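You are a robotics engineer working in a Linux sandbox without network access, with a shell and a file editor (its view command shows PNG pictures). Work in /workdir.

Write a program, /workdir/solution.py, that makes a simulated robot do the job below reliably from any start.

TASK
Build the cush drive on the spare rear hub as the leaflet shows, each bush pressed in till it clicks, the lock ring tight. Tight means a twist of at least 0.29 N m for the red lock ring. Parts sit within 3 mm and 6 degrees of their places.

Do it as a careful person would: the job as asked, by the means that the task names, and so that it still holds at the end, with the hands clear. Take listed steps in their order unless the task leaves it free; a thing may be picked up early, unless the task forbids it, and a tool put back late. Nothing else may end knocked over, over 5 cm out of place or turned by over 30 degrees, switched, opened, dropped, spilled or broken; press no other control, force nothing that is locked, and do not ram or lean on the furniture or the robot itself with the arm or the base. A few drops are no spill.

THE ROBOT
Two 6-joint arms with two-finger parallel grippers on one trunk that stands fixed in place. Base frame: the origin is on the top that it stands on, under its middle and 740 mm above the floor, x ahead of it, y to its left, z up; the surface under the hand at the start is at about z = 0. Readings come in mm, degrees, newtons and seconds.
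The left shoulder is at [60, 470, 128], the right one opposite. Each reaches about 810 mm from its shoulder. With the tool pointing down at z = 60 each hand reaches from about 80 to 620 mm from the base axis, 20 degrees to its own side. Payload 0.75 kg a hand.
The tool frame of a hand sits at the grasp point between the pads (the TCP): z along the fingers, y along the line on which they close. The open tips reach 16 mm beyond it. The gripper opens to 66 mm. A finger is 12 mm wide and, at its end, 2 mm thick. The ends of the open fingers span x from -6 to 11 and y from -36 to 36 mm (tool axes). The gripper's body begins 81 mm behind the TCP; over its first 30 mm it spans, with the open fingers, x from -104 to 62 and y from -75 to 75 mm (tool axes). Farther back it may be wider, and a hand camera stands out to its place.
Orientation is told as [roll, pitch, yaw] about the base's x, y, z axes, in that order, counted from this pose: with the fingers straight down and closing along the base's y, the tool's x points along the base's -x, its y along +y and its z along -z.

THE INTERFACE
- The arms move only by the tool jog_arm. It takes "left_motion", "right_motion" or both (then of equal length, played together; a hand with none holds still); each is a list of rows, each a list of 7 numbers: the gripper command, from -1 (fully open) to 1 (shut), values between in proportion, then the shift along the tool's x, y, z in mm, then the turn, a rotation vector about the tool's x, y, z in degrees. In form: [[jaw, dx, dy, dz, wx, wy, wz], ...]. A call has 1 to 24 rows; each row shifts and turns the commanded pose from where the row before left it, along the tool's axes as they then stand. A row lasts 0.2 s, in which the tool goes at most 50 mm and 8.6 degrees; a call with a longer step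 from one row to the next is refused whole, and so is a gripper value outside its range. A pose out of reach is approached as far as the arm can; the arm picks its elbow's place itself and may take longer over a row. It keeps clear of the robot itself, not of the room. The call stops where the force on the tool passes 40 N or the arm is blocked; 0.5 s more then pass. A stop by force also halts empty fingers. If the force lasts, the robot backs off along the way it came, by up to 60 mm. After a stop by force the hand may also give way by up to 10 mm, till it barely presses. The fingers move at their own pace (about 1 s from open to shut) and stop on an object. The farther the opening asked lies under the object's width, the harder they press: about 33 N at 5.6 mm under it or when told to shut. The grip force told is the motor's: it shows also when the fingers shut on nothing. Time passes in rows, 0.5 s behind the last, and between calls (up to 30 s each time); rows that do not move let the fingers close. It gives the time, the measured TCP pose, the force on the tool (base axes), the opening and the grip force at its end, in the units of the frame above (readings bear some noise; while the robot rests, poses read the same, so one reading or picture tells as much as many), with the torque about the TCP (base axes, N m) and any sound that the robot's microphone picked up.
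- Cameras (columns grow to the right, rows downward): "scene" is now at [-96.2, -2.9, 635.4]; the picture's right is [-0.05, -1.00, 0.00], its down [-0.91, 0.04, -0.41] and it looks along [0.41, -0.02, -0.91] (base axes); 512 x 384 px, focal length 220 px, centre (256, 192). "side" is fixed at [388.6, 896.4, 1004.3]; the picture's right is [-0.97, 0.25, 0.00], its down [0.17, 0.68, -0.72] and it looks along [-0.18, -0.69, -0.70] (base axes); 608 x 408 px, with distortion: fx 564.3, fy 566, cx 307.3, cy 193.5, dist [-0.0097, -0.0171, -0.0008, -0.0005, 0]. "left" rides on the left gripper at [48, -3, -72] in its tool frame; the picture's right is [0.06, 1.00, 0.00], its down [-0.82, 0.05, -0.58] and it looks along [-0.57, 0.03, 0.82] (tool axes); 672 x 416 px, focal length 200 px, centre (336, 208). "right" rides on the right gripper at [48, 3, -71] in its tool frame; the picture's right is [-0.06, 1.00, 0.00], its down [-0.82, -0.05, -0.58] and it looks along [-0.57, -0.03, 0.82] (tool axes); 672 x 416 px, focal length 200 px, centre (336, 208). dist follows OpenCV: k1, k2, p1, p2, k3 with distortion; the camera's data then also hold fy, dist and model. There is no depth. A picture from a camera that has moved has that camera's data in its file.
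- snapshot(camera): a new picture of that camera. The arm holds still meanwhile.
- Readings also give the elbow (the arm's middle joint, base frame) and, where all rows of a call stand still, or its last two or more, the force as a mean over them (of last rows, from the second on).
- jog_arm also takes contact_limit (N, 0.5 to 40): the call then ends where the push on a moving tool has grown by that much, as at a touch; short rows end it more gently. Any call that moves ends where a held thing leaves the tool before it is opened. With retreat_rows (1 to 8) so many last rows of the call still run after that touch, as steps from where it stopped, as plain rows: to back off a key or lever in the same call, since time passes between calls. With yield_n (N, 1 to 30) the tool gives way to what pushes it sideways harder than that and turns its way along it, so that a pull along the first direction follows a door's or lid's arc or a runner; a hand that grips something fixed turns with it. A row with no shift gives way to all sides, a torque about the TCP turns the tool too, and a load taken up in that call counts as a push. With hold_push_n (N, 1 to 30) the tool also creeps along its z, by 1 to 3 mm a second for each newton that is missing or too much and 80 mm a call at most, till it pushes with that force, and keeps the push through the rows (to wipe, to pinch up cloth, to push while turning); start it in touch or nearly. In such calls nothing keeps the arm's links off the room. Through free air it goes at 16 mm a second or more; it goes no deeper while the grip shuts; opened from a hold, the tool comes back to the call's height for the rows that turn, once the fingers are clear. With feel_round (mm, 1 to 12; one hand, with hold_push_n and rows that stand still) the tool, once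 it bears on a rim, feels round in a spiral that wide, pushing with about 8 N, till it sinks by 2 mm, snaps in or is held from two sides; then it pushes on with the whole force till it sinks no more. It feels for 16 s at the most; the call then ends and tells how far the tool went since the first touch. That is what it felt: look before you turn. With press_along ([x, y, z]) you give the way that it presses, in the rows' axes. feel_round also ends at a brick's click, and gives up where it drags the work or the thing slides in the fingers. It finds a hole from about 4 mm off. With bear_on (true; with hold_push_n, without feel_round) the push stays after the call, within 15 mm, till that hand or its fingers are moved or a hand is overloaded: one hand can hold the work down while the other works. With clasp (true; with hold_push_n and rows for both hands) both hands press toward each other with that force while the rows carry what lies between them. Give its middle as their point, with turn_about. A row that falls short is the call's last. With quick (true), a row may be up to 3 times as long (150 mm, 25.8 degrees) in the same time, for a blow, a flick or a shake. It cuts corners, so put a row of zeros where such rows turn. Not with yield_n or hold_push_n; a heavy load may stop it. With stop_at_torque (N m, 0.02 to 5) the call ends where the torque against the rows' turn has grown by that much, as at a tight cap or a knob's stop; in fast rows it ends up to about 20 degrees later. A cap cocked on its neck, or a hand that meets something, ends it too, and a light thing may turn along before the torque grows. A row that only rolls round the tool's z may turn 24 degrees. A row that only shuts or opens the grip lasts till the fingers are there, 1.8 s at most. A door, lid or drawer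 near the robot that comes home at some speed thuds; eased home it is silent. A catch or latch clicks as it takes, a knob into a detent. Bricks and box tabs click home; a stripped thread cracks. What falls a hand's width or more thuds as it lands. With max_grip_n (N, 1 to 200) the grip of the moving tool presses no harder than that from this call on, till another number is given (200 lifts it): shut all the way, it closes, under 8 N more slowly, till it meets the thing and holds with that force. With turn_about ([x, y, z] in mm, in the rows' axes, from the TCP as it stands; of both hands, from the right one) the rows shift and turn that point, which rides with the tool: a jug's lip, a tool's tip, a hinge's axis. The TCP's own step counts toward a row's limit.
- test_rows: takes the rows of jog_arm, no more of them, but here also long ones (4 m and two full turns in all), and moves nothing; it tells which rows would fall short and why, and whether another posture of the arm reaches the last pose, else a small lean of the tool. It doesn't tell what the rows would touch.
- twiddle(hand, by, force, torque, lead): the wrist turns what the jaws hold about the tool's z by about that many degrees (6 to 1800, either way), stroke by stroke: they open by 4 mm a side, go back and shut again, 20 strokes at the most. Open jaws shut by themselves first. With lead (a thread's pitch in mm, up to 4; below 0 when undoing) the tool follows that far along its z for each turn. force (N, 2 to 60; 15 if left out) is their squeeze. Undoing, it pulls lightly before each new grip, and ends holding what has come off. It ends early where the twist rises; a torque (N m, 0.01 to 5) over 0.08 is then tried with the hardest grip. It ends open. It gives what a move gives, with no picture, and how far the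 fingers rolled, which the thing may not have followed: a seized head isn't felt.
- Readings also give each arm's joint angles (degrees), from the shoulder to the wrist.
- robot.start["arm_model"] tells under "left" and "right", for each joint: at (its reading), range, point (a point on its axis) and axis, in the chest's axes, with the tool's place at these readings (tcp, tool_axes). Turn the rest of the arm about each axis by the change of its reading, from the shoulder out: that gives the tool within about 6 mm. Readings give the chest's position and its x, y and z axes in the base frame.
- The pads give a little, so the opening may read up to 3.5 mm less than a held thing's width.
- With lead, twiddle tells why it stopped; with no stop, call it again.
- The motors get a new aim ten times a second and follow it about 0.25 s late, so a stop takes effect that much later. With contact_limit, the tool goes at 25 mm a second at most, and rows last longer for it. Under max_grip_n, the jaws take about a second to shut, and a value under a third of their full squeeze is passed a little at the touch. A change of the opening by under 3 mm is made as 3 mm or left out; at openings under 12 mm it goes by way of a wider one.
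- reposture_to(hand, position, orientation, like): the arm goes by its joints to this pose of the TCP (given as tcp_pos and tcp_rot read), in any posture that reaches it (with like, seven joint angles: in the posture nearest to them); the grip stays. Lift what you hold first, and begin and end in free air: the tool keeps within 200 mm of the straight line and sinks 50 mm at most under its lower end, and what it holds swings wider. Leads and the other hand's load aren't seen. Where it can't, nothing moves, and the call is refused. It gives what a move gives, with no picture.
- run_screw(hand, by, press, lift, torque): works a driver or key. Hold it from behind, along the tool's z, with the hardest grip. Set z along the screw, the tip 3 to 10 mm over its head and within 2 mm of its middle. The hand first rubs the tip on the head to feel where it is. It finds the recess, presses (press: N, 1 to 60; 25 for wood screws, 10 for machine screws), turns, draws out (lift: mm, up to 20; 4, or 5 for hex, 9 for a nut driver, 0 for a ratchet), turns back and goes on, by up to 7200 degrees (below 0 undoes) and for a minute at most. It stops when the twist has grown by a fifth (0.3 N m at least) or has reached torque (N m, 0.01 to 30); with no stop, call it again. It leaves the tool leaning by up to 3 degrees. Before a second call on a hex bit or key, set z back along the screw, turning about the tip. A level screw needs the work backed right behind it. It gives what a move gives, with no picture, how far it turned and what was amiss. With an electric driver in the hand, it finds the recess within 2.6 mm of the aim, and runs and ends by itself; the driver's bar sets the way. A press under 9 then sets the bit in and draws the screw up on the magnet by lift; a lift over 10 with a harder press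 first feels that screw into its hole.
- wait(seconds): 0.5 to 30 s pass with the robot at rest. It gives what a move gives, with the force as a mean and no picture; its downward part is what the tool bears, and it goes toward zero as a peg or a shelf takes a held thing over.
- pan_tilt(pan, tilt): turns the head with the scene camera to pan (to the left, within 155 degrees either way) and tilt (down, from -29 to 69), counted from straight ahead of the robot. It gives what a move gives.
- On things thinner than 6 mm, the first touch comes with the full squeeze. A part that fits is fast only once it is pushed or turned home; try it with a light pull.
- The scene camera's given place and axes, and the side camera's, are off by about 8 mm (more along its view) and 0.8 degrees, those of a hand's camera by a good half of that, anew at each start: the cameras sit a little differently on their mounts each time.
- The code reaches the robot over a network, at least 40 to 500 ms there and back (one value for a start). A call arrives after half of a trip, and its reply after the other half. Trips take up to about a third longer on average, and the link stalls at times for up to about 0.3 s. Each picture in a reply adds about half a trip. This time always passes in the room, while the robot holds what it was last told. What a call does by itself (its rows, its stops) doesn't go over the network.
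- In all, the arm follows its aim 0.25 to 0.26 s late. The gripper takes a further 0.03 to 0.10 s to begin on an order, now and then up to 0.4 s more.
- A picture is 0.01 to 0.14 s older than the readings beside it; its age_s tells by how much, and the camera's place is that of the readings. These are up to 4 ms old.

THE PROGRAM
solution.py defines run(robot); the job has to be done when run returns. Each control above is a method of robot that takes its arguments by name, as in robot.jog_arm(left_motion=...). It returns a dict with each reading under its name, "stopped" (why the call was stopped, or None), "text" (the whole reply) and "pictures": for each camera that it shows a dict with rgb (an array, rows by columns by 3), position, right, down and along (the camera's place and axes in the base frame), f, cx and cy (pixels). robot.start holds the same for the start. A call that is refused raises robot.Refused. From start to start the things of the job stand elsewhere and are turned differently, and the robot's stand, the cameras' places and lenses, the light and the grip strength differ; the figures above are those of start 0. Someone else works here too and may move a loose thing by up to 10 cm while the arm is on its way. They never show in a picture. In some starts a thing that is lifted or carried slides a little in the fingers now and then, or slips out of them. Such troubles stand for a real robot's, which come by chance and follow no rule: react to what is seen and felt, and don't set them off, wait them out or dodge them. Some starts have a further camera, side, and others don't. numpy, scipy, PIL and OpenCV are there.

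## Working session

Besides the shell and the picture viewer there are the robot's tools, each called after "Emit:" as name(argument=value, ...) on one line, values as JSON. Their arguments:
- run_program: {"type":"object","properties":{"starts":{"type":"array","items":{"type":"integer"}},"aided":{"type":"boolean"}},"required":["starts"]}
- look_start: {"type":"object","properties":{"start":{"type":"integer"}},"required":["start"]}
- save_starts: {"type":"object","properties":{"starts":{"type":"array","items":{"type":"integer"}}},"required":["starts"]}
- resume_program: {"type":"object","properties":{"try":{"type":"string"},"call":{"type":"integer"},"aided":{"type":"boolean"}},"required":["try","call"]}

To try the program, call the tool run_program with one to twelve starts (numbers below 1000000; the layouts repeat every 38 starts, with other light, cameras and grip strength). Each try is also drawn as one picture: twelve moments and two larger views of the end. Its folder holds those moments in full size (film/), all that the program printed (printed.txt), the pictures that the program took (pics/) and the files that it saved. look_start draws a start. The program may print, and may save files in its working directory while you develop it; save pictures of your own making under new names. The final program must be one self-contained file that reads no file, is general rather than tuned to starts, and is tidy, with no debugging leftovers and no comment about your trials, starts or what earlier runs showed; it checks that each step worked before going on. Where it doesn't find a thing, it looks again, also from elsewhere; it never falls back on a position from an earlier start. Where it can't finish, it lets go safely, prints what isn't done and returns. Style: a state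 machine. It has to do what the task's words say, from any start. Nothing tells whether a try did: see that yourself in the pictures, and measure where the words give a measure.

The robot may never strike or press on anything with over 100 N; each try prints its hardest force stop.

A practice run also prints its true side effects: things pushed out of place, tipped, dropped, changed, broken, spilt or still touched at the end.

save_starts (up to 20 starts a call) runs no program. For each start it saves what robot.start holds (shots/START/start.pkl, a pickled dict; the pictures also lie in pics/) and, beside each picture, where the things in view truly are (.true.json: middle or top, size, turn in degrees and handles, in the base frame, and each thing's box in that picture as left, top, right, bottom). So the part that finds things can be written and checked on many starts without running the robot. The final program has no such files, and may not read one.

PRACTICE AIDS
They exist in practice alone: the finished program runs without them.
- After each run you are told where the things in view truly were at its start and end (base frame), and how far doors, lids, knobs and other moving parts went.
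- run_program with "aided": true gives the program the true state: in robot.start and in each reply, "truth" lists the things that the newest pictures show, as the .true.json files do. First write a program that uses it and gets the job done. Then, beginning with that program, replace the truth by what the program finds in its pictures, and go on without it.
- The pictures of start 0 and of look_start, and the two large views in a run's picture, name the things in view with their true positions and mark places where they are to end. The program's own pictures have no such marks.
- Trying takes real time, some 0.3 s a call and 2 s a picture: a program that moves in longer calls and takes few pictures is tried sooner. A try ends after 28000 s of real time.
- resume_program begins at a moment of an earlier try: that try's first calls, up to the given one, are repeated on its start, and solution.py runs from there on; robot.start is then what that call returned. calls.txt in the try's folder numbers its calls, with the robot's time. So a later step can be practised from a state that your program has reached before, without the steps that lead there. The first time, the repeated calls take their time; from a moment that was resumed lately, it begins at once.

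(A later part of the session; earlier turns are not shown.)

View /workdir/pics/m.png

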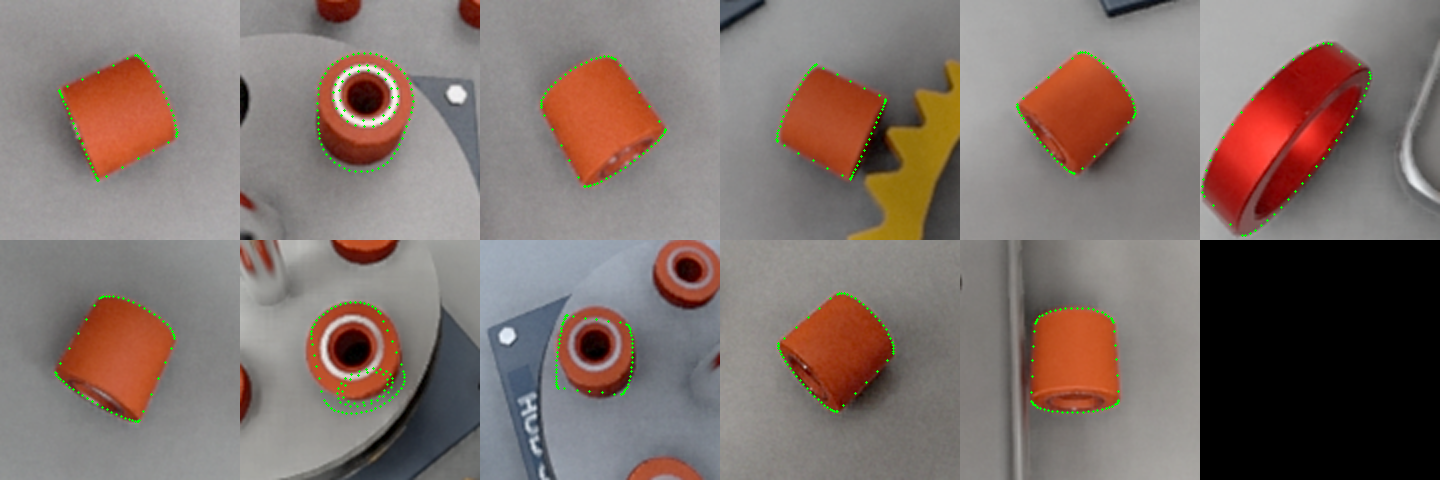

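```bash
cd /workdir && ls . src dev && cat build.sh && wc -l src/* && cat src/0_head* src/a_geom*
```

```text
.:
build.sh
dev
ev
lg
lst.py
mont.py
pics
rm.py
runs
shots
solution.py
src
src_old
start0

dev:
X004.pkl
__pycache__
base0.py
drop.py
ds.py
ed.py
exp0.py
exp1.py
exp2.py
exp3.py
exp4.py
fallback_029.py
kin_t.py
lib.py
mkstates.py
peck.py
plot.py
rec.py
sol.py
st.py
st2.py
t1.py
t10.py
t11.py
t12.py
t13.py
t14.py
t15.py
t16.py
t17.py
t18.py
t19.py
t2.py
t20.py
t21.py
t22.py
t23.py
t24.py
t25.py
t26.py
t27.py
t28.py
t29.py
t3.py
t30.py
t31.py
t32.py
t33.py
t34.py
t35.py
t36.py
t37.py
t38.py
t39.py
t4.py
t40.py
t41.py
t42.py
t43.py
t44.py
t45.py
t46.py
t47.py
t48.py
t49.py
t5.py
t50.py
t51.py
t52.pkl
t52.py
t53.py
t54.py
t55.py
t56.py
t57.py
t58.py
t6.py
t7.py
t8.py
t9.py
vis0.py
vw.py
wrap.py

src:
0_head.py
a_geom.py
b_vision.py
b_x_parts.py
c_arm.py
d_room.py
e_survey.py
f_job.py
#!/bin/bash
# build.sh [dev|drop|final]: dev/sol.py always; solution.py in the given form
cd /workdir
python3 - "$1" <<'P'
import glob,sys,re
parts=[open(f).read().strip('\n') for f in sorted(glob.glob('src/*.py'))]
s='\n\n\n'.join(parts)+'\n'
open('dev/sol.py','w').write(s)
mode=sys.argv[1]
if mode=='final':
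    open('solution.py','w').write(''.join(l for l in s.splitlines(True) if not l.rstrip().endswith('#DBG')))
elif mode:
    w=open('dev/wrap.py').read().replace('import sol\n','').replace('from rec import *\n','').replace("; sys.path.insert(0,'/workdir/dev')",'').replace('sol.LOG=log',"globals()['LOG']=log").replace('sol.','')
    x=open('dev/%s.py'%mode).read() if mode!='dev' else ''
    open('solution.py','w').write(s+open('dev/rec.py').read()+w+'def run(robot): go(robot)\n'+x)
P
    9 src/0_head.py
  162 src/a_geom.py
  289 src/b_vision.py
  240 src/b_x_parts.py
  251 src/c_arm.py
  183 src/d_room.py
   96 src/e_survey.py
  556 src/f_job.py
 1786 total
"""Builds the cush drive on the spare rear hub."""

import contextlib
import copy
import math

import cv2
import numpy as np
from scipy.spatial.transform import Rotation
# ---------------------------------------------------------------- geometry

DOWN = np.diag([-1.0, 1.0, -1.0])
UP = np.array([0.0, 0.0, 1.0])


def rot(vector):
    """Rotation matrix of a rotation vector in degrees."""
    return cv2.Rodrigues(np.radians(np.asarray(vector, float)))[0]


def rotvec(matrix):
    return Rotation.from_matrix(matrix[:3, :3]).as_rotvec(degrees=True)


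def rot_y(angle):
    c, s = math.cos(math.radians(angle)), math.sin(math.radians(angle))
    return np.array([[c, 0, s], [0, 1, 0], [-s, 0, c]])


def rot_z(angle):
    c, s = math.cos(math.radians(angle)), math.sin(math.radians(angle))
    return np.array([[c, -s, 0], [s, c, 0], [0, 0, 1]])


def pose(position=(0, 0, 0), rotation=None):
    out = np.eye(4)
    out[:3, 3] = position
    if rotation is not None:
        out[:3, :3] = rotation
    return out


def spin(angle):
    return pose(rotation=rot_z(angle))


def small_pose(change):
    """Pose of a shift (first three numbers) and a rotation vector (last three)."""
    return pose(change[:3], rot(change[3:]))


def inverse(frame):
    return pose(-frame[:3, :3].T @ frame[:3, 3], frame[:3, :3].T)


def apply(frame, points):
    return np.asarray(points, float) @ frame[:3, :3].T + frame[:3, 3]


def shifted(frame, shift):
    return pose(frame[:3, 3] + shift, frame[:3, :3])


def raised(frame, height):
    return shifted(frame, UP * height)


def at_height(frame, height):
    return raised(frame, height - frame[2, 3])


def heading(vector):
    return math.degrees(math.atan2(vector[1], vector[0]))


def toward(angle):
    return np.array([math.cos(math.radians(angle)), math.sin(math.radians(angle)), 0.0])


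def wrap(angle, period=360.0):
    return (angle + period / 2) % period - period / 2


def flat_distance(a, b):
    return math.hypot(a[0] - b[0], a[1] - b[1])


def lean(frame):
    """Angle between a frame's z axis and the vertical."""
    return math.degrees(math.acos(np.clip(frame[2, 2], -1, 1)))


def upright(frame):
    return pose(frame[:3, 3], rot_z(heading(frame[:, 0])))


def angle_between(first, second):
    return float(np.linalg.norm(rotvec(inverse(first) @ second)))


def alike(first, second, distance, angle):
    return np.linalg.norm(first[:3, 3] - second[:3, 3]) < distance and angle_between(first, second) < angle


def hand_pose(position, yaw, tilt=0.0):
    """Fingers down, the camera facing `yaw`, the fingers swung that way by `tilt`."""
    return pose(position, rot_z(yaw) @ rot_y(-tilt) @ DOWN)


# ---------------------------------------------------------------- arm kinematics

SIGN = {"left": -1, "right": 1}
UPPER_ARM = np.array([59.55, 0.0, 300.0])
FOREARM = 300.0
WRIST_TO_TCP = 199.8
WRIST_REACH = 593.0
JOINT_LOW = np.array([-170, -95, 35, -80, 20, -168])
JOINT_HIGH = np.array([170, 66, 172, 80, 120, 168])


def shoulder(side):
    return np.array([60.0, -470.0 * SIGN[side], 128.0])


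def forward(side, q):
    sign = SIGN[side]
    turn = rot_z(sign * q[0]) @ rot_y(q[1])
    place = shoulder(side) + turn @ UPPER_ARM
    turn = turn @ rot_y(q[2])
    place = place + turn[:, 2] * FOREARM
    turn = turn @ rot_z(sign * q[3]) @ rot_y(q[4]) @ rot_z(sign * q[5])
    return pose(place + turn[:, 2] * WRIST_TO_TCP, turn)


def joints(side, tool):
    """Elbow-up joint angles of a tool pose; the arm stays stretched for poses beyond it."""
    sign = SIGN[side]
    wrist = tool[:3, 3] - tool[:3, 2] * WRIST_TO_TCP - shoulder(side)
    upper = math.hypot(UPPER_ARM[0], UPPER_ARM[2])
    crank = math.atan2(UPPER_ARM[0], UPPER_ARM[2])
    bend = math.acos(max(-1.0, min(1.0, (wrist @ wrist - upper ** 2 - FOREARM ** 2) / (2 * upper * FOREARM))))
    lift = (math.atan2(math.hypot(wrist[0], wrist[1]), wrist[2]) - crank
            - math.atan2(FOREARM * math.sin(bend), upper + FOREARM * math.cos(bend)))
    swing, lift, elbow = heading(wrist), math.degrees(lift), math.degrees(bend + crank)
    rest = (rot_z(swing) @ rot_y(lift + elbow)).T @ tool[:3, :3]
    roll = math.degrees(math.atan2(rest[1, 2], rest[0, 2]))
    pitch = math.degrees(math.acos(max(-1.0, min(1.0, rest[2, 2]))))
    twist = math.degrees(math.atan2(rest[2, 1], -rest[2, 0]))
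    return np.array([sign * swing, lift, elbow, sign * roll, pitch, sign * twist])


def within_reach(side, tool):
    """The pose, leaning outward about its TCP as far as the arm needs to get there."""
    axis = np.cross(toward(heading(tool[:3, 3] - shoulder(side))), UP)
    for angle in np.arange(0, 50, 0.5):
        turn = rot(axis * angle) @ tool[:3, :3]
        if np.linalg.norm(tool[:3, 3] - turn[:, 2] * WRIST_TO_TCP - shoulder(side)) < WRIST_REACH:
            break
    return pose(tool[:3, 3], turn)


def read_pose(reply, side):
    turn = Rotation.from_euler("xyz", reply[side + "_tcp_rot"], degrees=True).as_matrix()
    return pose(reply[side + "_tcp_pos"], turn @ DOWN)


def joint_lag(q):
    """How far the motors' aim leads each joint while its angle falls (first) and rises (second)."""
    stretch = 306 * math.sin(math.radians(q[1] + 11.2)) + FOREARM * math.sin(math.radians(q[1] + q[2]))
    return (np.array([-0.17, -max(0.4, 0.005 * stretch - 0.43), -0.6, -0.18, -0.2, -0.2]),
            np.array([0.17, 0.6, 0.2, 0.18, 0.3, 0.2]))
```

```bash
cd /workdir && cat src/f_job*
```

```text
# ---------------------------------------------------------------- the job

ORDER = [BUSH] * 5 + [SPACER, FLANGE, SPROCKET, RING, COLLAR]
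SPROCKET_REST = Kind("sprocket rest", 55.0, SPROCKET.foot, GREY)
GOOD_SHARE = 0.55
SEATED_SHARE = 0.38
MOST_VISITS = 30
TIGHT_TWIST = 0.5
THREAD_TURN = 800.0
RING_HOME = SPROCKET.seat + SPROCKET.height
LOG = lambda *words: None  #DBG


class Dropped(Exception):
    """The part has left the fingers."""


class Bumped(Exception):
    """A move through free air was stopped."""


class Stuck(Exception):
    """The job cannot go on."""


class Job:
    """The state machine: each state is a method that returns the next one."""

    def __init__(self, robot):
        self.link, self.refused = Link(robot), robot.Refused
        self.arms = {side: Arm(self.link, side) for side in SIGN}
        self.hub = self.leaflet = self.first_view = None
        self.head_error = np.eye(4)
        self.loose, self.built, self.fixtures, self.mistaken = [], [], [], []
        self.tight, self.turned = False, 0.0
        self.arm = self.part = self.grip = self.hold = self.seat = None
        self.seats, self.aside = [], False
        self.visits = {}

    def run(self):
        state = self.find_hub
        while state:
            try:
                key = state.__name__, len(self.built)
                self.visits[key] = self.visits.get(key, 0) + 1
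                LOG("==", *key, "t=%.0f" % self.link.reply["clock"])  #DBG
                if self.visits[key] > MOST_VISITS:
                    raise Stuck("the step '%s' keeps failing" % state.__name__)
                state = state()
            except Dropped:
                state = self.recover
            except Bumped:
                state = self.back_off
            except (Stuck, self.refused) as trouble:
                return self.give_up(trouble)

    # -- what the states share

    def visit(self, state):
        return self.visits.get((state.__name__, len(self.built)), 0)

    def room(self, *extra):
        parts = [part for part in self.loose + self.built + self.fixtures if part is not self.part]
        return Room(self.hub, self.leaflet, parts + list(extra))

    def free_seats(self, kind):
        seat = at_height(self.hub, kind.seat)
        if kind is not BUSH:
            return [seat]
        pockets = [seat @ spin(turn) @ pose([PITCH_RADIUS, 0, 0]) for turn in range(0, 360, 72)]
        return [pocket for pocket in pockets if not any(part.covers(pocket[:3, 3]) for part in self.built)]

    def free_spots(self, kind):
        """Places on the bench with much room round them."""
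        room, body = self.room(), load_points(kind, np.eye(4))
        spots = [pose(place) for place in room.places(40.0)
                 if 130 < place[0] < 400 and flat_distance(place, self.hub[:3, 3]) > 170]
        halves = [[spot for spot in spots if spot[1, 3] * sign > 0] for sign in (-1, 1)]
        return [spot for half in halves for spot in sorted(half, key=lambda spot: -room.clearance(raised(spot, 1), body))[:2]]

    def survey(self, view, certain=None):
        Survey(view, Room(self.hub, self.leaflet, self.built + self.fixtures)).update(self.loose, certain)
        self.loose = [part for part in self.loose if part is certain or not self.is_mistaken(part)]
        LOG("map", *["%s(%.0f,%.0f)" % (p.kind.name.split()[-1][:3], *p.place[:2]) for p in self.loose])  #DBG

    def is_mistaken(self, part):
        return any(other.kind is part.kind and flat_distance(other.place, part.place) < 18 for other in self.mistaken)

    def missing(self):
        """Whether a part of the kind that comes next has still to be found."""
        kinds = ORDER[len(self.built):]
        return sum(part.kind is kinds[0] for part in self.loose) < kinds.count(kinds[0])

    def scene(self):
        view = View(self.link.picture("scene"))
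        view.frame = view.frame @ self.head_error
        return view

    def look_at(self, part):
        """The working hand's view, without what the axle and a pocket would hide of a part."""
        view = self.arm.look()
        if flat_distance(part.place, self.hub[:3, 3]) < HUB_RADIUS:
            view.floor = HUB_TOP - 3
            foot = min(part.place[2] + part.kind.height, AXLE_TOP)
            view.hide_solid(np.concatenate(rims(self.hub[:3, 3], AXLE_RADIUS + 1, (foot, AXLE_TOP))))
        return view

    def is_home(self, fit, home):
        gap = fit.frame[:3, 3] - home[:3, 3]
        return fit.share > SEATED_SHARE and math.hypot(*gap[:2]) < 4 and abs(gap[2]) < 5 and lean(fit.frame) < 6

    def nearest_arm(self, place):
        return min(self.arms.values(), key=lambda arm: flat_distance(shoulder(arm.side), place))

    def holding(self):
        return self.hold is not None and self.arm.width > self.part.kind.width - 12

    def held_height(self):
        return (self.arm.tool @ self.hold)[2, 3]

    def move(self, *tools, touching=False, **options):
        reply = self.arm.move(*tools, touching=touching, **options)
        LOG("mv", "z%.1f" % (self.held_height() if self.hold is not None else self.arm.tool[2, 3]), self.arm.tool[:3, 3] - tools[-1][:3, 3], self.arm.force, "w%.1f" % self.arm.width)  #DBG
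        if self.hold is not None and not self.holding():
            raise Dropped
        if reply["stopped"] and not touching:
            raise Bumped

    def go(self, goal):
        """Takes the hand, and what it holds, over everything to a pose."""
        body = hand_points(max(self.arm.width, OPEN_WIDTH * (1 - self.arm.jaw) / 2))
        if self.hold is not None:
            body = np.concatenate([body, load_points(self.part.kind, self.hold)])
        room = self.room(self.part) if self.part in self.loose + self.built else self.room()
        self.move(*plan_way(self.arm, room, goal, body))

    def settle(self, goal):
        """Comes down to a pose, once more if friction leaves the hand beside it."""
        for attempt in range(3):
            self.move(*[raised(goal, height) for height in ((18, 7, 0) if attempt else (7, 0))])
            if flat_distance(self.arm.tool[:3, 3], goal[:3, 3]) < 1.2:
                break

    def park(self, arm):
        self.arm, arm.jaw = arm, -1.0
        place = hand_pose([280, -420 * SIGN[arm.side], 250], 0)
        if self.leaflet is None:
            self.move(place)
        elif np.linalg.norm(arm.tool[:3, 3] - place[:3, 3]) > 40:
            self.go(place)

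    def use(self, arm):
        """Clears the bench for one arm, or for the head's view."""
        for other in sorted(self.arms.values(), key=lambda other: other is not self.arm):
            if other is not arm:
                self.park(other)
        self.arm = arm

    def let_go(self, opening):
        """Opens the fingers and lifts them clear of the part."""
        self.hold = None
        self.arm.relax()
        self.arm.set_jaw(jaw_for(opening), max_grip_n=200)
        self.move(raised(self.arm.tool, 30))

    # -- getting to know the bench

    def find_hub(self):
        self.use(None)
        for pan, tilt in ((0, 64), (15, 58), (-15, 58), (0, 48)):
            self.link.call("pan_tilt", pan=pan, tilt=tilt)
            self.first_view = self.scene()
            self.hub, match = spot_hub(self.first_view)
            if match > HUB_MATCH:
                self.leaflet = spot_leaflet(self.first_view, self.hub)
                return self.calibrate
        raise Stuck("the hub is not to be seen")

    def calibrate(self):
        calibration, views = Calibration(self.arms, self.hub), []
        for arm in self.arms.values():
            self.use(arm)
            outward, found = heading(self.hub[:3, 3] - shoulder(arm.side)), 0
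            for turn, back, height, tilt in ((0, 20, 200, 0), (-70, 0, 195, 0), (-140, 0, 200, 0), (0, 150, 130, 20),
                                             (70, 0, 195, 0), (140, 0, 200, 0), (35, 20, 215, 0), (-35, 20, 215, 0)):
                if found == 6:
                    break
                tool = hand_pose([*(calibration.hub[:3, 3] - back * toward(outward + turn))[:2], height], outward + turn, tilt)
                tools = [shifted(tool, -nearer * toward(outward)) for nearer in range(0, 200, 5)]
                tool = next(filter(arm.reaches, tools), tools[-1])
                self.move(at_height(arm.tool, max(arm.tool[2, 3], 195)), at_height(tool, max(height, 195)), tool)
                view = arm.look()
                views.append((arm, view))
                fit = fit_hub(view, calibration.hub, 15 if found else 36)
                if fit.share > 0.5:
                    calibration.add(arm, view, fit)
                    found += 1
            LOG("cal", arm.side, found, calibration.worst, arm.errors)  #DBG
            if found < 4 or calibration.worst > 8:
                arm.errors = np.zeros(len(Arm.SPREAD))
                return self.find_hub
        self.hub = calibration.hub
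        LOG(("cal", {side: arm.errors for side, arm in self.arms.items()}, self.hub))  #DBG
        self.head_error = pose(rotation=aim_at_hub(self.first_view, self.hub))
        self.first_view.frame = self.first_view.frame @ self.head_error
        self.leaflet = spot_leaflet(self.first_view, self.hub)
        self.survey(self.first_view)
        for arm, view in views:
            view.frame = arm.true_camera(view.told, arm.errors)
            self.survey(view)
        return self.choose

    def tour(self):
        """Yields views of the whole bench: the head's, then each hand's from several places."""
        self.use(None)
        yield self.scene()
        for x, y in ((0, 30), (130, 110), (-130, 110), (0, 250), (170, 280), (-230, 250)):
            for side, sign in SIGN.items():
                self.use(self.arms[side])
                place = apply(at_height(self.hub, 190), (x, -sign * y, 0))
                self.go(within_reach(side, hand_pose(place, heading(place - shoulder(side)))))
                yield self.arm.look()

    def search(self):
        """Looks for the next part where it might stand and, failing that, where it might have fallen."""
        kind, hunches, self.part = ORDER[len(self.built)], [], None
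        for view in self.tour():
            self.survey(view)
            if not self.missing():
                return self.choose
            hunches += Survey(view, self.room()).hunches(kind, self.loose + self.built)
        hunches = [(score, part) for score, part in hunches if not self.is_mistaken(part)
                   and not any(other.kind is kind and other.covers(part.place) for other in self.loose + self.built)]
        LOG("hunches", *["%.2f(%.0f,%.0f,%.0f)" % (s, *p.place) for s, p in sorted(hunches, key=lambda h: -h[0])[:6]])  #DBG
        if not hunches:
            if not self.mistaken:
                raise Stuck("a part is not to be found")
            self.mistaken = []
            return self.search
        self.part = max(hunches, key=lambda hunch: hunch[0])[1]
        self.loose.append(self.part)
        return self.examine

    # -- taking a part

    def choose(self):
        """Picks the next part, and the arm and grip for it."""
        if len(self.built) == len(ORDER):
            return self.finish
        kind = ORDER[len(self.built)]
        parts = [part for part in self.loose if part.kind is kind]
        if self.missing():
            return self.search
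        if kind is SPROCKET:
            mounted = Part(SPROCKET, self.free_seats(SPROCKET)[0])
            for self.part in [part for part in self.loose if part.kind in (RING, COLLAR)]:
                if (flat_distance(self.part.place, mounted.place) < 165
                        and plan_grasp(self.arms.values(), self.room(mounted), self.part, self.free_seats(self.part.kind))[0] > 30):
                    return self.plan(aside=True)
        self.part = max(parts, key=lambda part: abs(part.place[1])) if kind is BUSH else parts[-1]
        return self.plan(aside=False)

    def plan(self, aside):
        """Plans to take the part to its seat or, where that cannot be done at once, to a freer spot."""
        aside = aside or (lean(self.part.frame) > 1 and self.part.kind is not SPROCKET)
        self.aside, self.seats = aside, (self.free_spots if aside else self.free_seats)(self.part.kind)
        cost, arm, self.grip = plan_grasp(self.arms.values(), self.room(), self.part, self.seats)
        LOG("plan", self.part.kind.name, self.part.place, "aside" * aside, "cost %.1f" % cost, arm and (arm.side, round(180 - lean(self.grip))))  #DBG
        if arm is None:
            if aside:
                raise Stuck("the %s cannot be gripped where it lies" % self.part.kind.name)
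            return self.plan(aside=True)
        self.use(arm)
        return self.locate

    def locate(self):
        """Looks at the part from close by."""
        arm, part, kind = self.arm, self.part, self.part.kind
        arm.jaw = -1.0
        if kind is SPROCKET:
            outward = heading(part.place - shoulder(arm.side))
            self.go(hand_pose([*(part.place + 15 * toward(outward))[:2], 120], outward))
        else:
            self.go(raised(part.frame @ self.grip, 60 if kind is FLANGE else 62 + kind.depth - kind.height))
        view = self.look_at(part)
        fit = find_near(view, kind, part.frame, 20)
        LOG("found", fit.frame[:3, 3], fit.frame[:3, 3] - part.place, "share %.2f" % fit.share, fit.count)  #DBG
        if fit.share > GOOD_SHARE:
            part.frame = fit.frame
            self.survey(view, certain=part)
            return self.grasp
        self.survey(view)
        return self.examine if part in self.loose else self.choose

    def examine(self):
        """Looks from several sides at a part that does not lie as expected."""
        part, kind = self.part, self.part.kind
        arm, room, body = self.nearest_arm(part.place), self.room(part), hand_points(OPEN_WIDTH)
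        self.use(arm)
        arm.jaw = -1.0
        for turn in np.roll((0, 110, -110), self.visit(self.examine) - 1):
            tool = hand_pose(part.middle, heading(part.place - shoulder(arm.side)) + turn)
            tools = [within_reach(arm.side, raised(tool, kind.radius + height)) for height in range(45, 200, 15)]
            self.go(next((tool for tool in tools if room.clearance(tool, body) > 15), tools[-1]))
            view = self.look_at(part)
            fit = find_tumbled(view, kind, part.middle)
            LOG("tumbled", fit.frame[:3, 3], "lean %.0f" % lean(fit.frame), "share %.2f" % fit.share, fit.count)  #DBG
            if part.frame is self.seat and not self.aside and self.is_home(fit, self.seat):
                self.loose.remove(part)
                return self.settle_part
            if fit.share > GOOD_SHARE:
                part.frame = fit.frame
                self.survey(view, certain=part)
                return self.plan(aside=False)
        self.loose.remove(part)
        self.mistaken.append(part)
        return self.choose

    def grasp(self):
        arm, part, kind = self.arm, self.part, self.part.kind
        self.grip = plan_grasp([arm], self.room(), part, self.seats)[2]
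        if self.grip is None:
            return self.choose
        arm.jaw = jaw_for(kind.opening)
        if kind.period or angle_between(arm.tool, part.frame @ self.grip) > 20:
            self.go(raised(part.frame @ self.grip, kind.depth + 28))
        self.settle(raised(part.frame @ self.grip, kind.depth + 10))
        fit = find_near(self.look_at(part), kind, part.frame, 2)
        LOG("again", fit.frame[:3, 3] - part.place, "share %.2f" % fit.share, fit.count)  #DBG
        if fit.share < GOOD_SHARE:
            return self.locate
        part.frame = fit.frame
        self.move(raised(part.frame @ self.grip, 5), part.frame @ self.grip)
        arm.set_jaw(SHUT, max_grip_n=kind.force)
        LOG("grip w", arm.width, arm.tool[:3, 3] - (part.frame @ self.grip)[:3, 3], arm.force)  #DBG
        if not kind.width - 10 < arm.width < kind.width + 3:
            self.let_go(kind.opening)
            return self.locate
        self.hold = inverse(arm.tool) @ part.frame
        if kind is not SPROCKET:
            self.hold[1, 3] = 0
        elif not self.fixtures:
            self.fixtures.append(Part(SPROCKET_REST, at_height(part.frame, 0)))
        self.loose.remove(part)
        self.move(raised(arm.tool, 25))
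        self.check_hold(trust=True)
        return self.carry

    def check_hold(self, trust):
        """Sees how the part lies in the fingers; small changes count only where the picture is to be trusted."""
        view, kind = self.arm.look(), self.part.kind
        fit = fit_held(view, kind, self.hold, kind.held_spread, kind.squash)
        free = find_held(view, kind, self.hold)
        for name, f in (("held", fit), ("free", free)):  #DBG
            LOG(name, f.frame[:3, 3] - self.hold[:3, 3], rotvec(f.frame[:3, :3] @ self.hold[:3, :3].T), "share %.2f" % f.share, f.count)  #DBG
        if free.count > 1.2 * fit.count + 3 and not alike(free.frame, fit.frame, 2, 4):
            self.hold = free.frame
            LOG("SLID")  #DBG
        elif trust or not alike(fit.frame, self.hold, 1, 2.5):
            self.hold = fit.frame

    # -- putting it on

    def carry(self):
        kind = self.part.kind
        cost, self.seat = best_placing(self.arm, self.room(), kind, inverse(self.hold), self.seats)
        LOG("seat", self.seat[:3, 3], "cost %.1f" % cost)  #DBG
        if self.aside:
            return self.set_down
        self.go(self.tool_at(kind.hover + (0 if kind is BUSH else 20)))
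        self.check_hold(trust=kind is SPROCKET)
        return self.enter_pocket if kind is BUSH else self.lower

    def tool_at(self, height):
        """The tool's pose that holds the part's underside at a height over its seat."""
        return at_height(self.seat, height) @ inverse(self.hold)

    def take_back(self):
        """Takes a part that will not go on back to the bench, to grip it anew."""
        self.check_hold(trust=False)
        self.aside, self.seats = True, self.free_spots(self.part.kind)
        return self.carry

    def set_down(self):
        lowest = self.part.kind.radius * math.sin(math.radians(lean(self.seat)))
        self.go(self.tool_at(lowest + 20))
        self.move(self.tool_at(lowest + 8), self.tool_at(lowest - 3), touching=True, step=12)
        self.part.frame = upright(self.seat)
        self.loose.append(self.part)
        self.let_go(self.part.kind.opening)
        return self.choose

    def enter_pocket(self):
        """Dips the bush's edge into the pocket at a lean, lays it against the rim and sets it upright."""
        self.link.clicked, grip = False, inverse(self.hold)
        way = toward(heading((self.seat @ grip)[:, 0]))

        def steer(angle, depth, back):
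            self.move(leant(self.seat, grip, angle, depth, back), touching=depth > 0, step=5 if depth > 0 else 35)
            short = leant(self.seat, grip, angle)[:3, 3] - self.arm.tool[:3, 3]
            return short[2], short @ way

        angle = next((angle for angle in (ENTRY_LEAN, 8, 4) if self.arm.reaches(leant(self.seat, grip, angle))), 0)
        for _ in range(4):
            for aim in (-14, -5, 5):
                depth, back = steer(angle, aim, angle / 6)
            LOG("dip", angle, self.arm.tool[:3, 3] - leant(self.seat, grip, angle)[:3, 3], self.arm.force, self.arm.width)  #DBG
            if depth > (1.8 if back > 0.8 else 3.5):
                break
        for aim in (-2, -5, -8):
            depth, back = steer(angle, 8, aim)
            if depth > 5 or back < 0:
                break
        steer(angle / 2, 9, -2)
        steer(0, 11, -1)
        return self.press_in

    def press_in(self):
        self.arm.feel_down(10, 3)
        LOG("felt", (self.arm.tool @ self.hold)[:3, 3] - self.seat[:3, 3], self.arm.force, self.arm.width, self.link.clicked)  #DBG
        if not self.link.clicked and self.held_height() > HUB_TOP - 8:
            self.move(self.tool_at(BUSH.hover + 10))
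            return self.take_back
        self.let_go(BUSH.release)
        return self.inspect

    def press_home(self):
        """Presses on a bush with the fingertips till it clicks."""
        arm = self.arm
        yaw = heading(-arm.tool[:, 0])
        tilt = math.degrees(math.asin(arm.tool[:3, 2] @ toward(yaw)))
        tool = hand_pose(self.seat[:3, 3] + UP * (BUSH.height + 1), yaw, tilt) @ pose([-4, 0, -FINGER_TIP])
        arm.jaw = jaw_for(19)
        self.move(raised(tool, 14))
        arm.set_jaw(jaw_for(19))
        self.move(raised(tool, 6), tool, touching=True)
        for _ in range(10):
            stopped = arm.nudge(-4 * UP)["stopped"]
            LOG("thumb", arm.tool[:3, 3] - tool[:3, 3], arm.force)  #DBG
            if stopped or self.link.clicked or arm.force[2] > 31 + 3 * self.visit(self.press_home):
                break
        self.let_go(BUSH.release)
        return self.inspect

    def lower(self):
        """Lowers a part over the axle, feeling for the way wherever it is held up."""
        arm, kind = self.arm, self.part.kind
        self.seat = self.seat @ spin((0, 2, -2)[(self.visit(self.lower) - 1) % 3])
        self.settle(self.tool_at(kind.hover))
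        for catch in kind.catches:
            for height in (catch + 16, catch + 6):
                if height < self.held_height() - 4:
                    self.move(self.tool_at(height), touching=True, step=12)
            for height in (catch - 6, catch - 11):
                if self.held_height() > catch - 3:
                    self.move(self.tool_at(height), touching=True, step=6)
            if self.held_height() > catch - 3:
                arm.feel_down(8, 4)
                LOG("felt", (self.arm.tool @ self.hold)[:3, 3] - self.seat[:3, 3], self.arm.force, self.arm.width)  #DBG
            if self.held_height() > catch - 3:
                self.move(self.tool_at(kind.hover))
                return self.take_back if self.visit(self.lower) % 3 == 0 and kind is not SPROCKET else self.carry
        for height in (kind.seat + 8, kind.seat - 2, kind.seat - 7):
            if self.held_height() > max(height + 3, kind.seat + 0.8):
                self.move(self.tool_at(height), touching=True, step=12)
        self.let_go(kind.release)
        return self.inspect

    def inspect(self):
        """Sees whether the part sits in its place."""
        arm, part, kind = self.arm, self.part, self.part.kind
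        arm.jaw, part.frame = -1.0, self.seat
        self.move(raised(arm.tool, 30 if kind.period else 10))
        model, home = (BUSH_END, at_height(self.seat, HUB_TOP)) if kind is BUSH else (kind, self.seat)
        fit = fit_part(self.look_at(part), model, home, [1, 1, 3, 1, 1, 2], (4, 3, 2))
        LOG("sits", kind.name, fit.frame[:3, 3] - home[:3, 3], "lean %.1f" % lean(fit.frame), "share %.2f" % fit.share, fit.count)  #DBG
        if self.is_home(fit, home):
            return self.settle_part
        self.loose.append(part)
        return self.examine

    def settle_part(self):
        """Counts a part that lies in its place as built; a bush has to have clicked."""
        if self.part.kind is BUSH and not self.link.clicked and self.visit(self.press_home) < 4:
            return self.press_home
        self.built.append(self.part)
        return self.tighten if self.part.kind is RING else self.choose

    def tighten(self):
        """Runs the lock ring down with a light grip, then turns it tight with a hard one."""
        arm = self.nearest_arm(self.hub[:3, 3])
        self.use(arm)
        tool = hand_pose([*self.hub[:2, 3], 127], heading(self.hub[:3, 3] - shoulder(arm.side)) + 140)
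        arm.jaw = -1.0
        self.go(raised(tool, 40))
        self.move(raised(tool, 14))
        self.settle(tool)
        for _ in range(8):
            arm.set_jaw(SHUT, max_grip_n=10)
            start = arm.q[5]
            stopped = arm.roll(276, 12, stop_at_torque=0.2)["stopped"]
            turned = abs(arm.q[5] - start)
            self.turned += turned
            LOG("stroke", "%.0f" % turned, arm.tool[:3, 3] - tool[:3, 3], arm.force, arm.twist, arm.width)  #DBG
            arm.set_jaw(-1.0)
            arm.roll(-max(turned, 1), 23)
            if stopped:
                break
        arm.set_jaw(SHUT, max_grip_n=200)
        for _ in range(24):
            arm.roll(1.5, 1.5, rest=2)
            LOG("twist", "%.1f" % arm.q[5], arm.tool[:3, 3] - tool[:3, 3], arm.force, arm.twist, arm.width)  #DBG
            if arm.twist > TIGHT_TWIST:
                self.tight = abs(arm.width - RING.width) < 5
                break
        arm.set_jaw(-1.0)
        arm.aim = arm.q
        self.move(raised(arm.tool, 35))
        home = at_height(self.hub, RING_HOME)
        fit = fit_part(self.look_at(self.part), RING, home, [1, 1, 3, 1, 1, 0], (4, 3, 2))
        LOG("ring", fit.frame[:3, 3] - self.hub[:3, 3] * [1, 1, 0], "share %.2f" % fit.share)  #DBG
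        if self.tight and self.turned < THREAD_TURN and not alike(fit.frame, home, 3, 4):
            self.tight = False
            raise Stuck("the lock ring binds before it is down")
        return self.choose if self.tight else self.tighten

    # -- troubles, and the end

    def recover(self):
        self.let_go(OPEN_WIDTH)
        return self.search

    def back_off(self):
        self.arm.move(raised(self.arm.tool, 25))
        return self.carry if self.holding() else self.recover

    def finish(self):
        self.use(None)
        print("The cush drive is built.")

    def give_up(self, trouble):
        """Sets down what is held, takes the hands away and tells what is left to do."""
        left = [kind.name for kind in ORDER[len(self.built):]] + ([] if self.tight else ["tightening the lock ring"])
        print("Stopped: %s. Not done: %s." % (trouble, ", ".join(left)))
        with contextlib.suppress(Dropped, Bumped, self.refused):
            if self.holding():
                self.aside, self.seats = True, self.free_spots(self.part.kind)
                self.carry()
                self.set_down()
        with contextlib.suppress(Bumped, self.refused):
            self.hold = None
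            self.use(None)


def run(robot):
    Job(robot).run()
```

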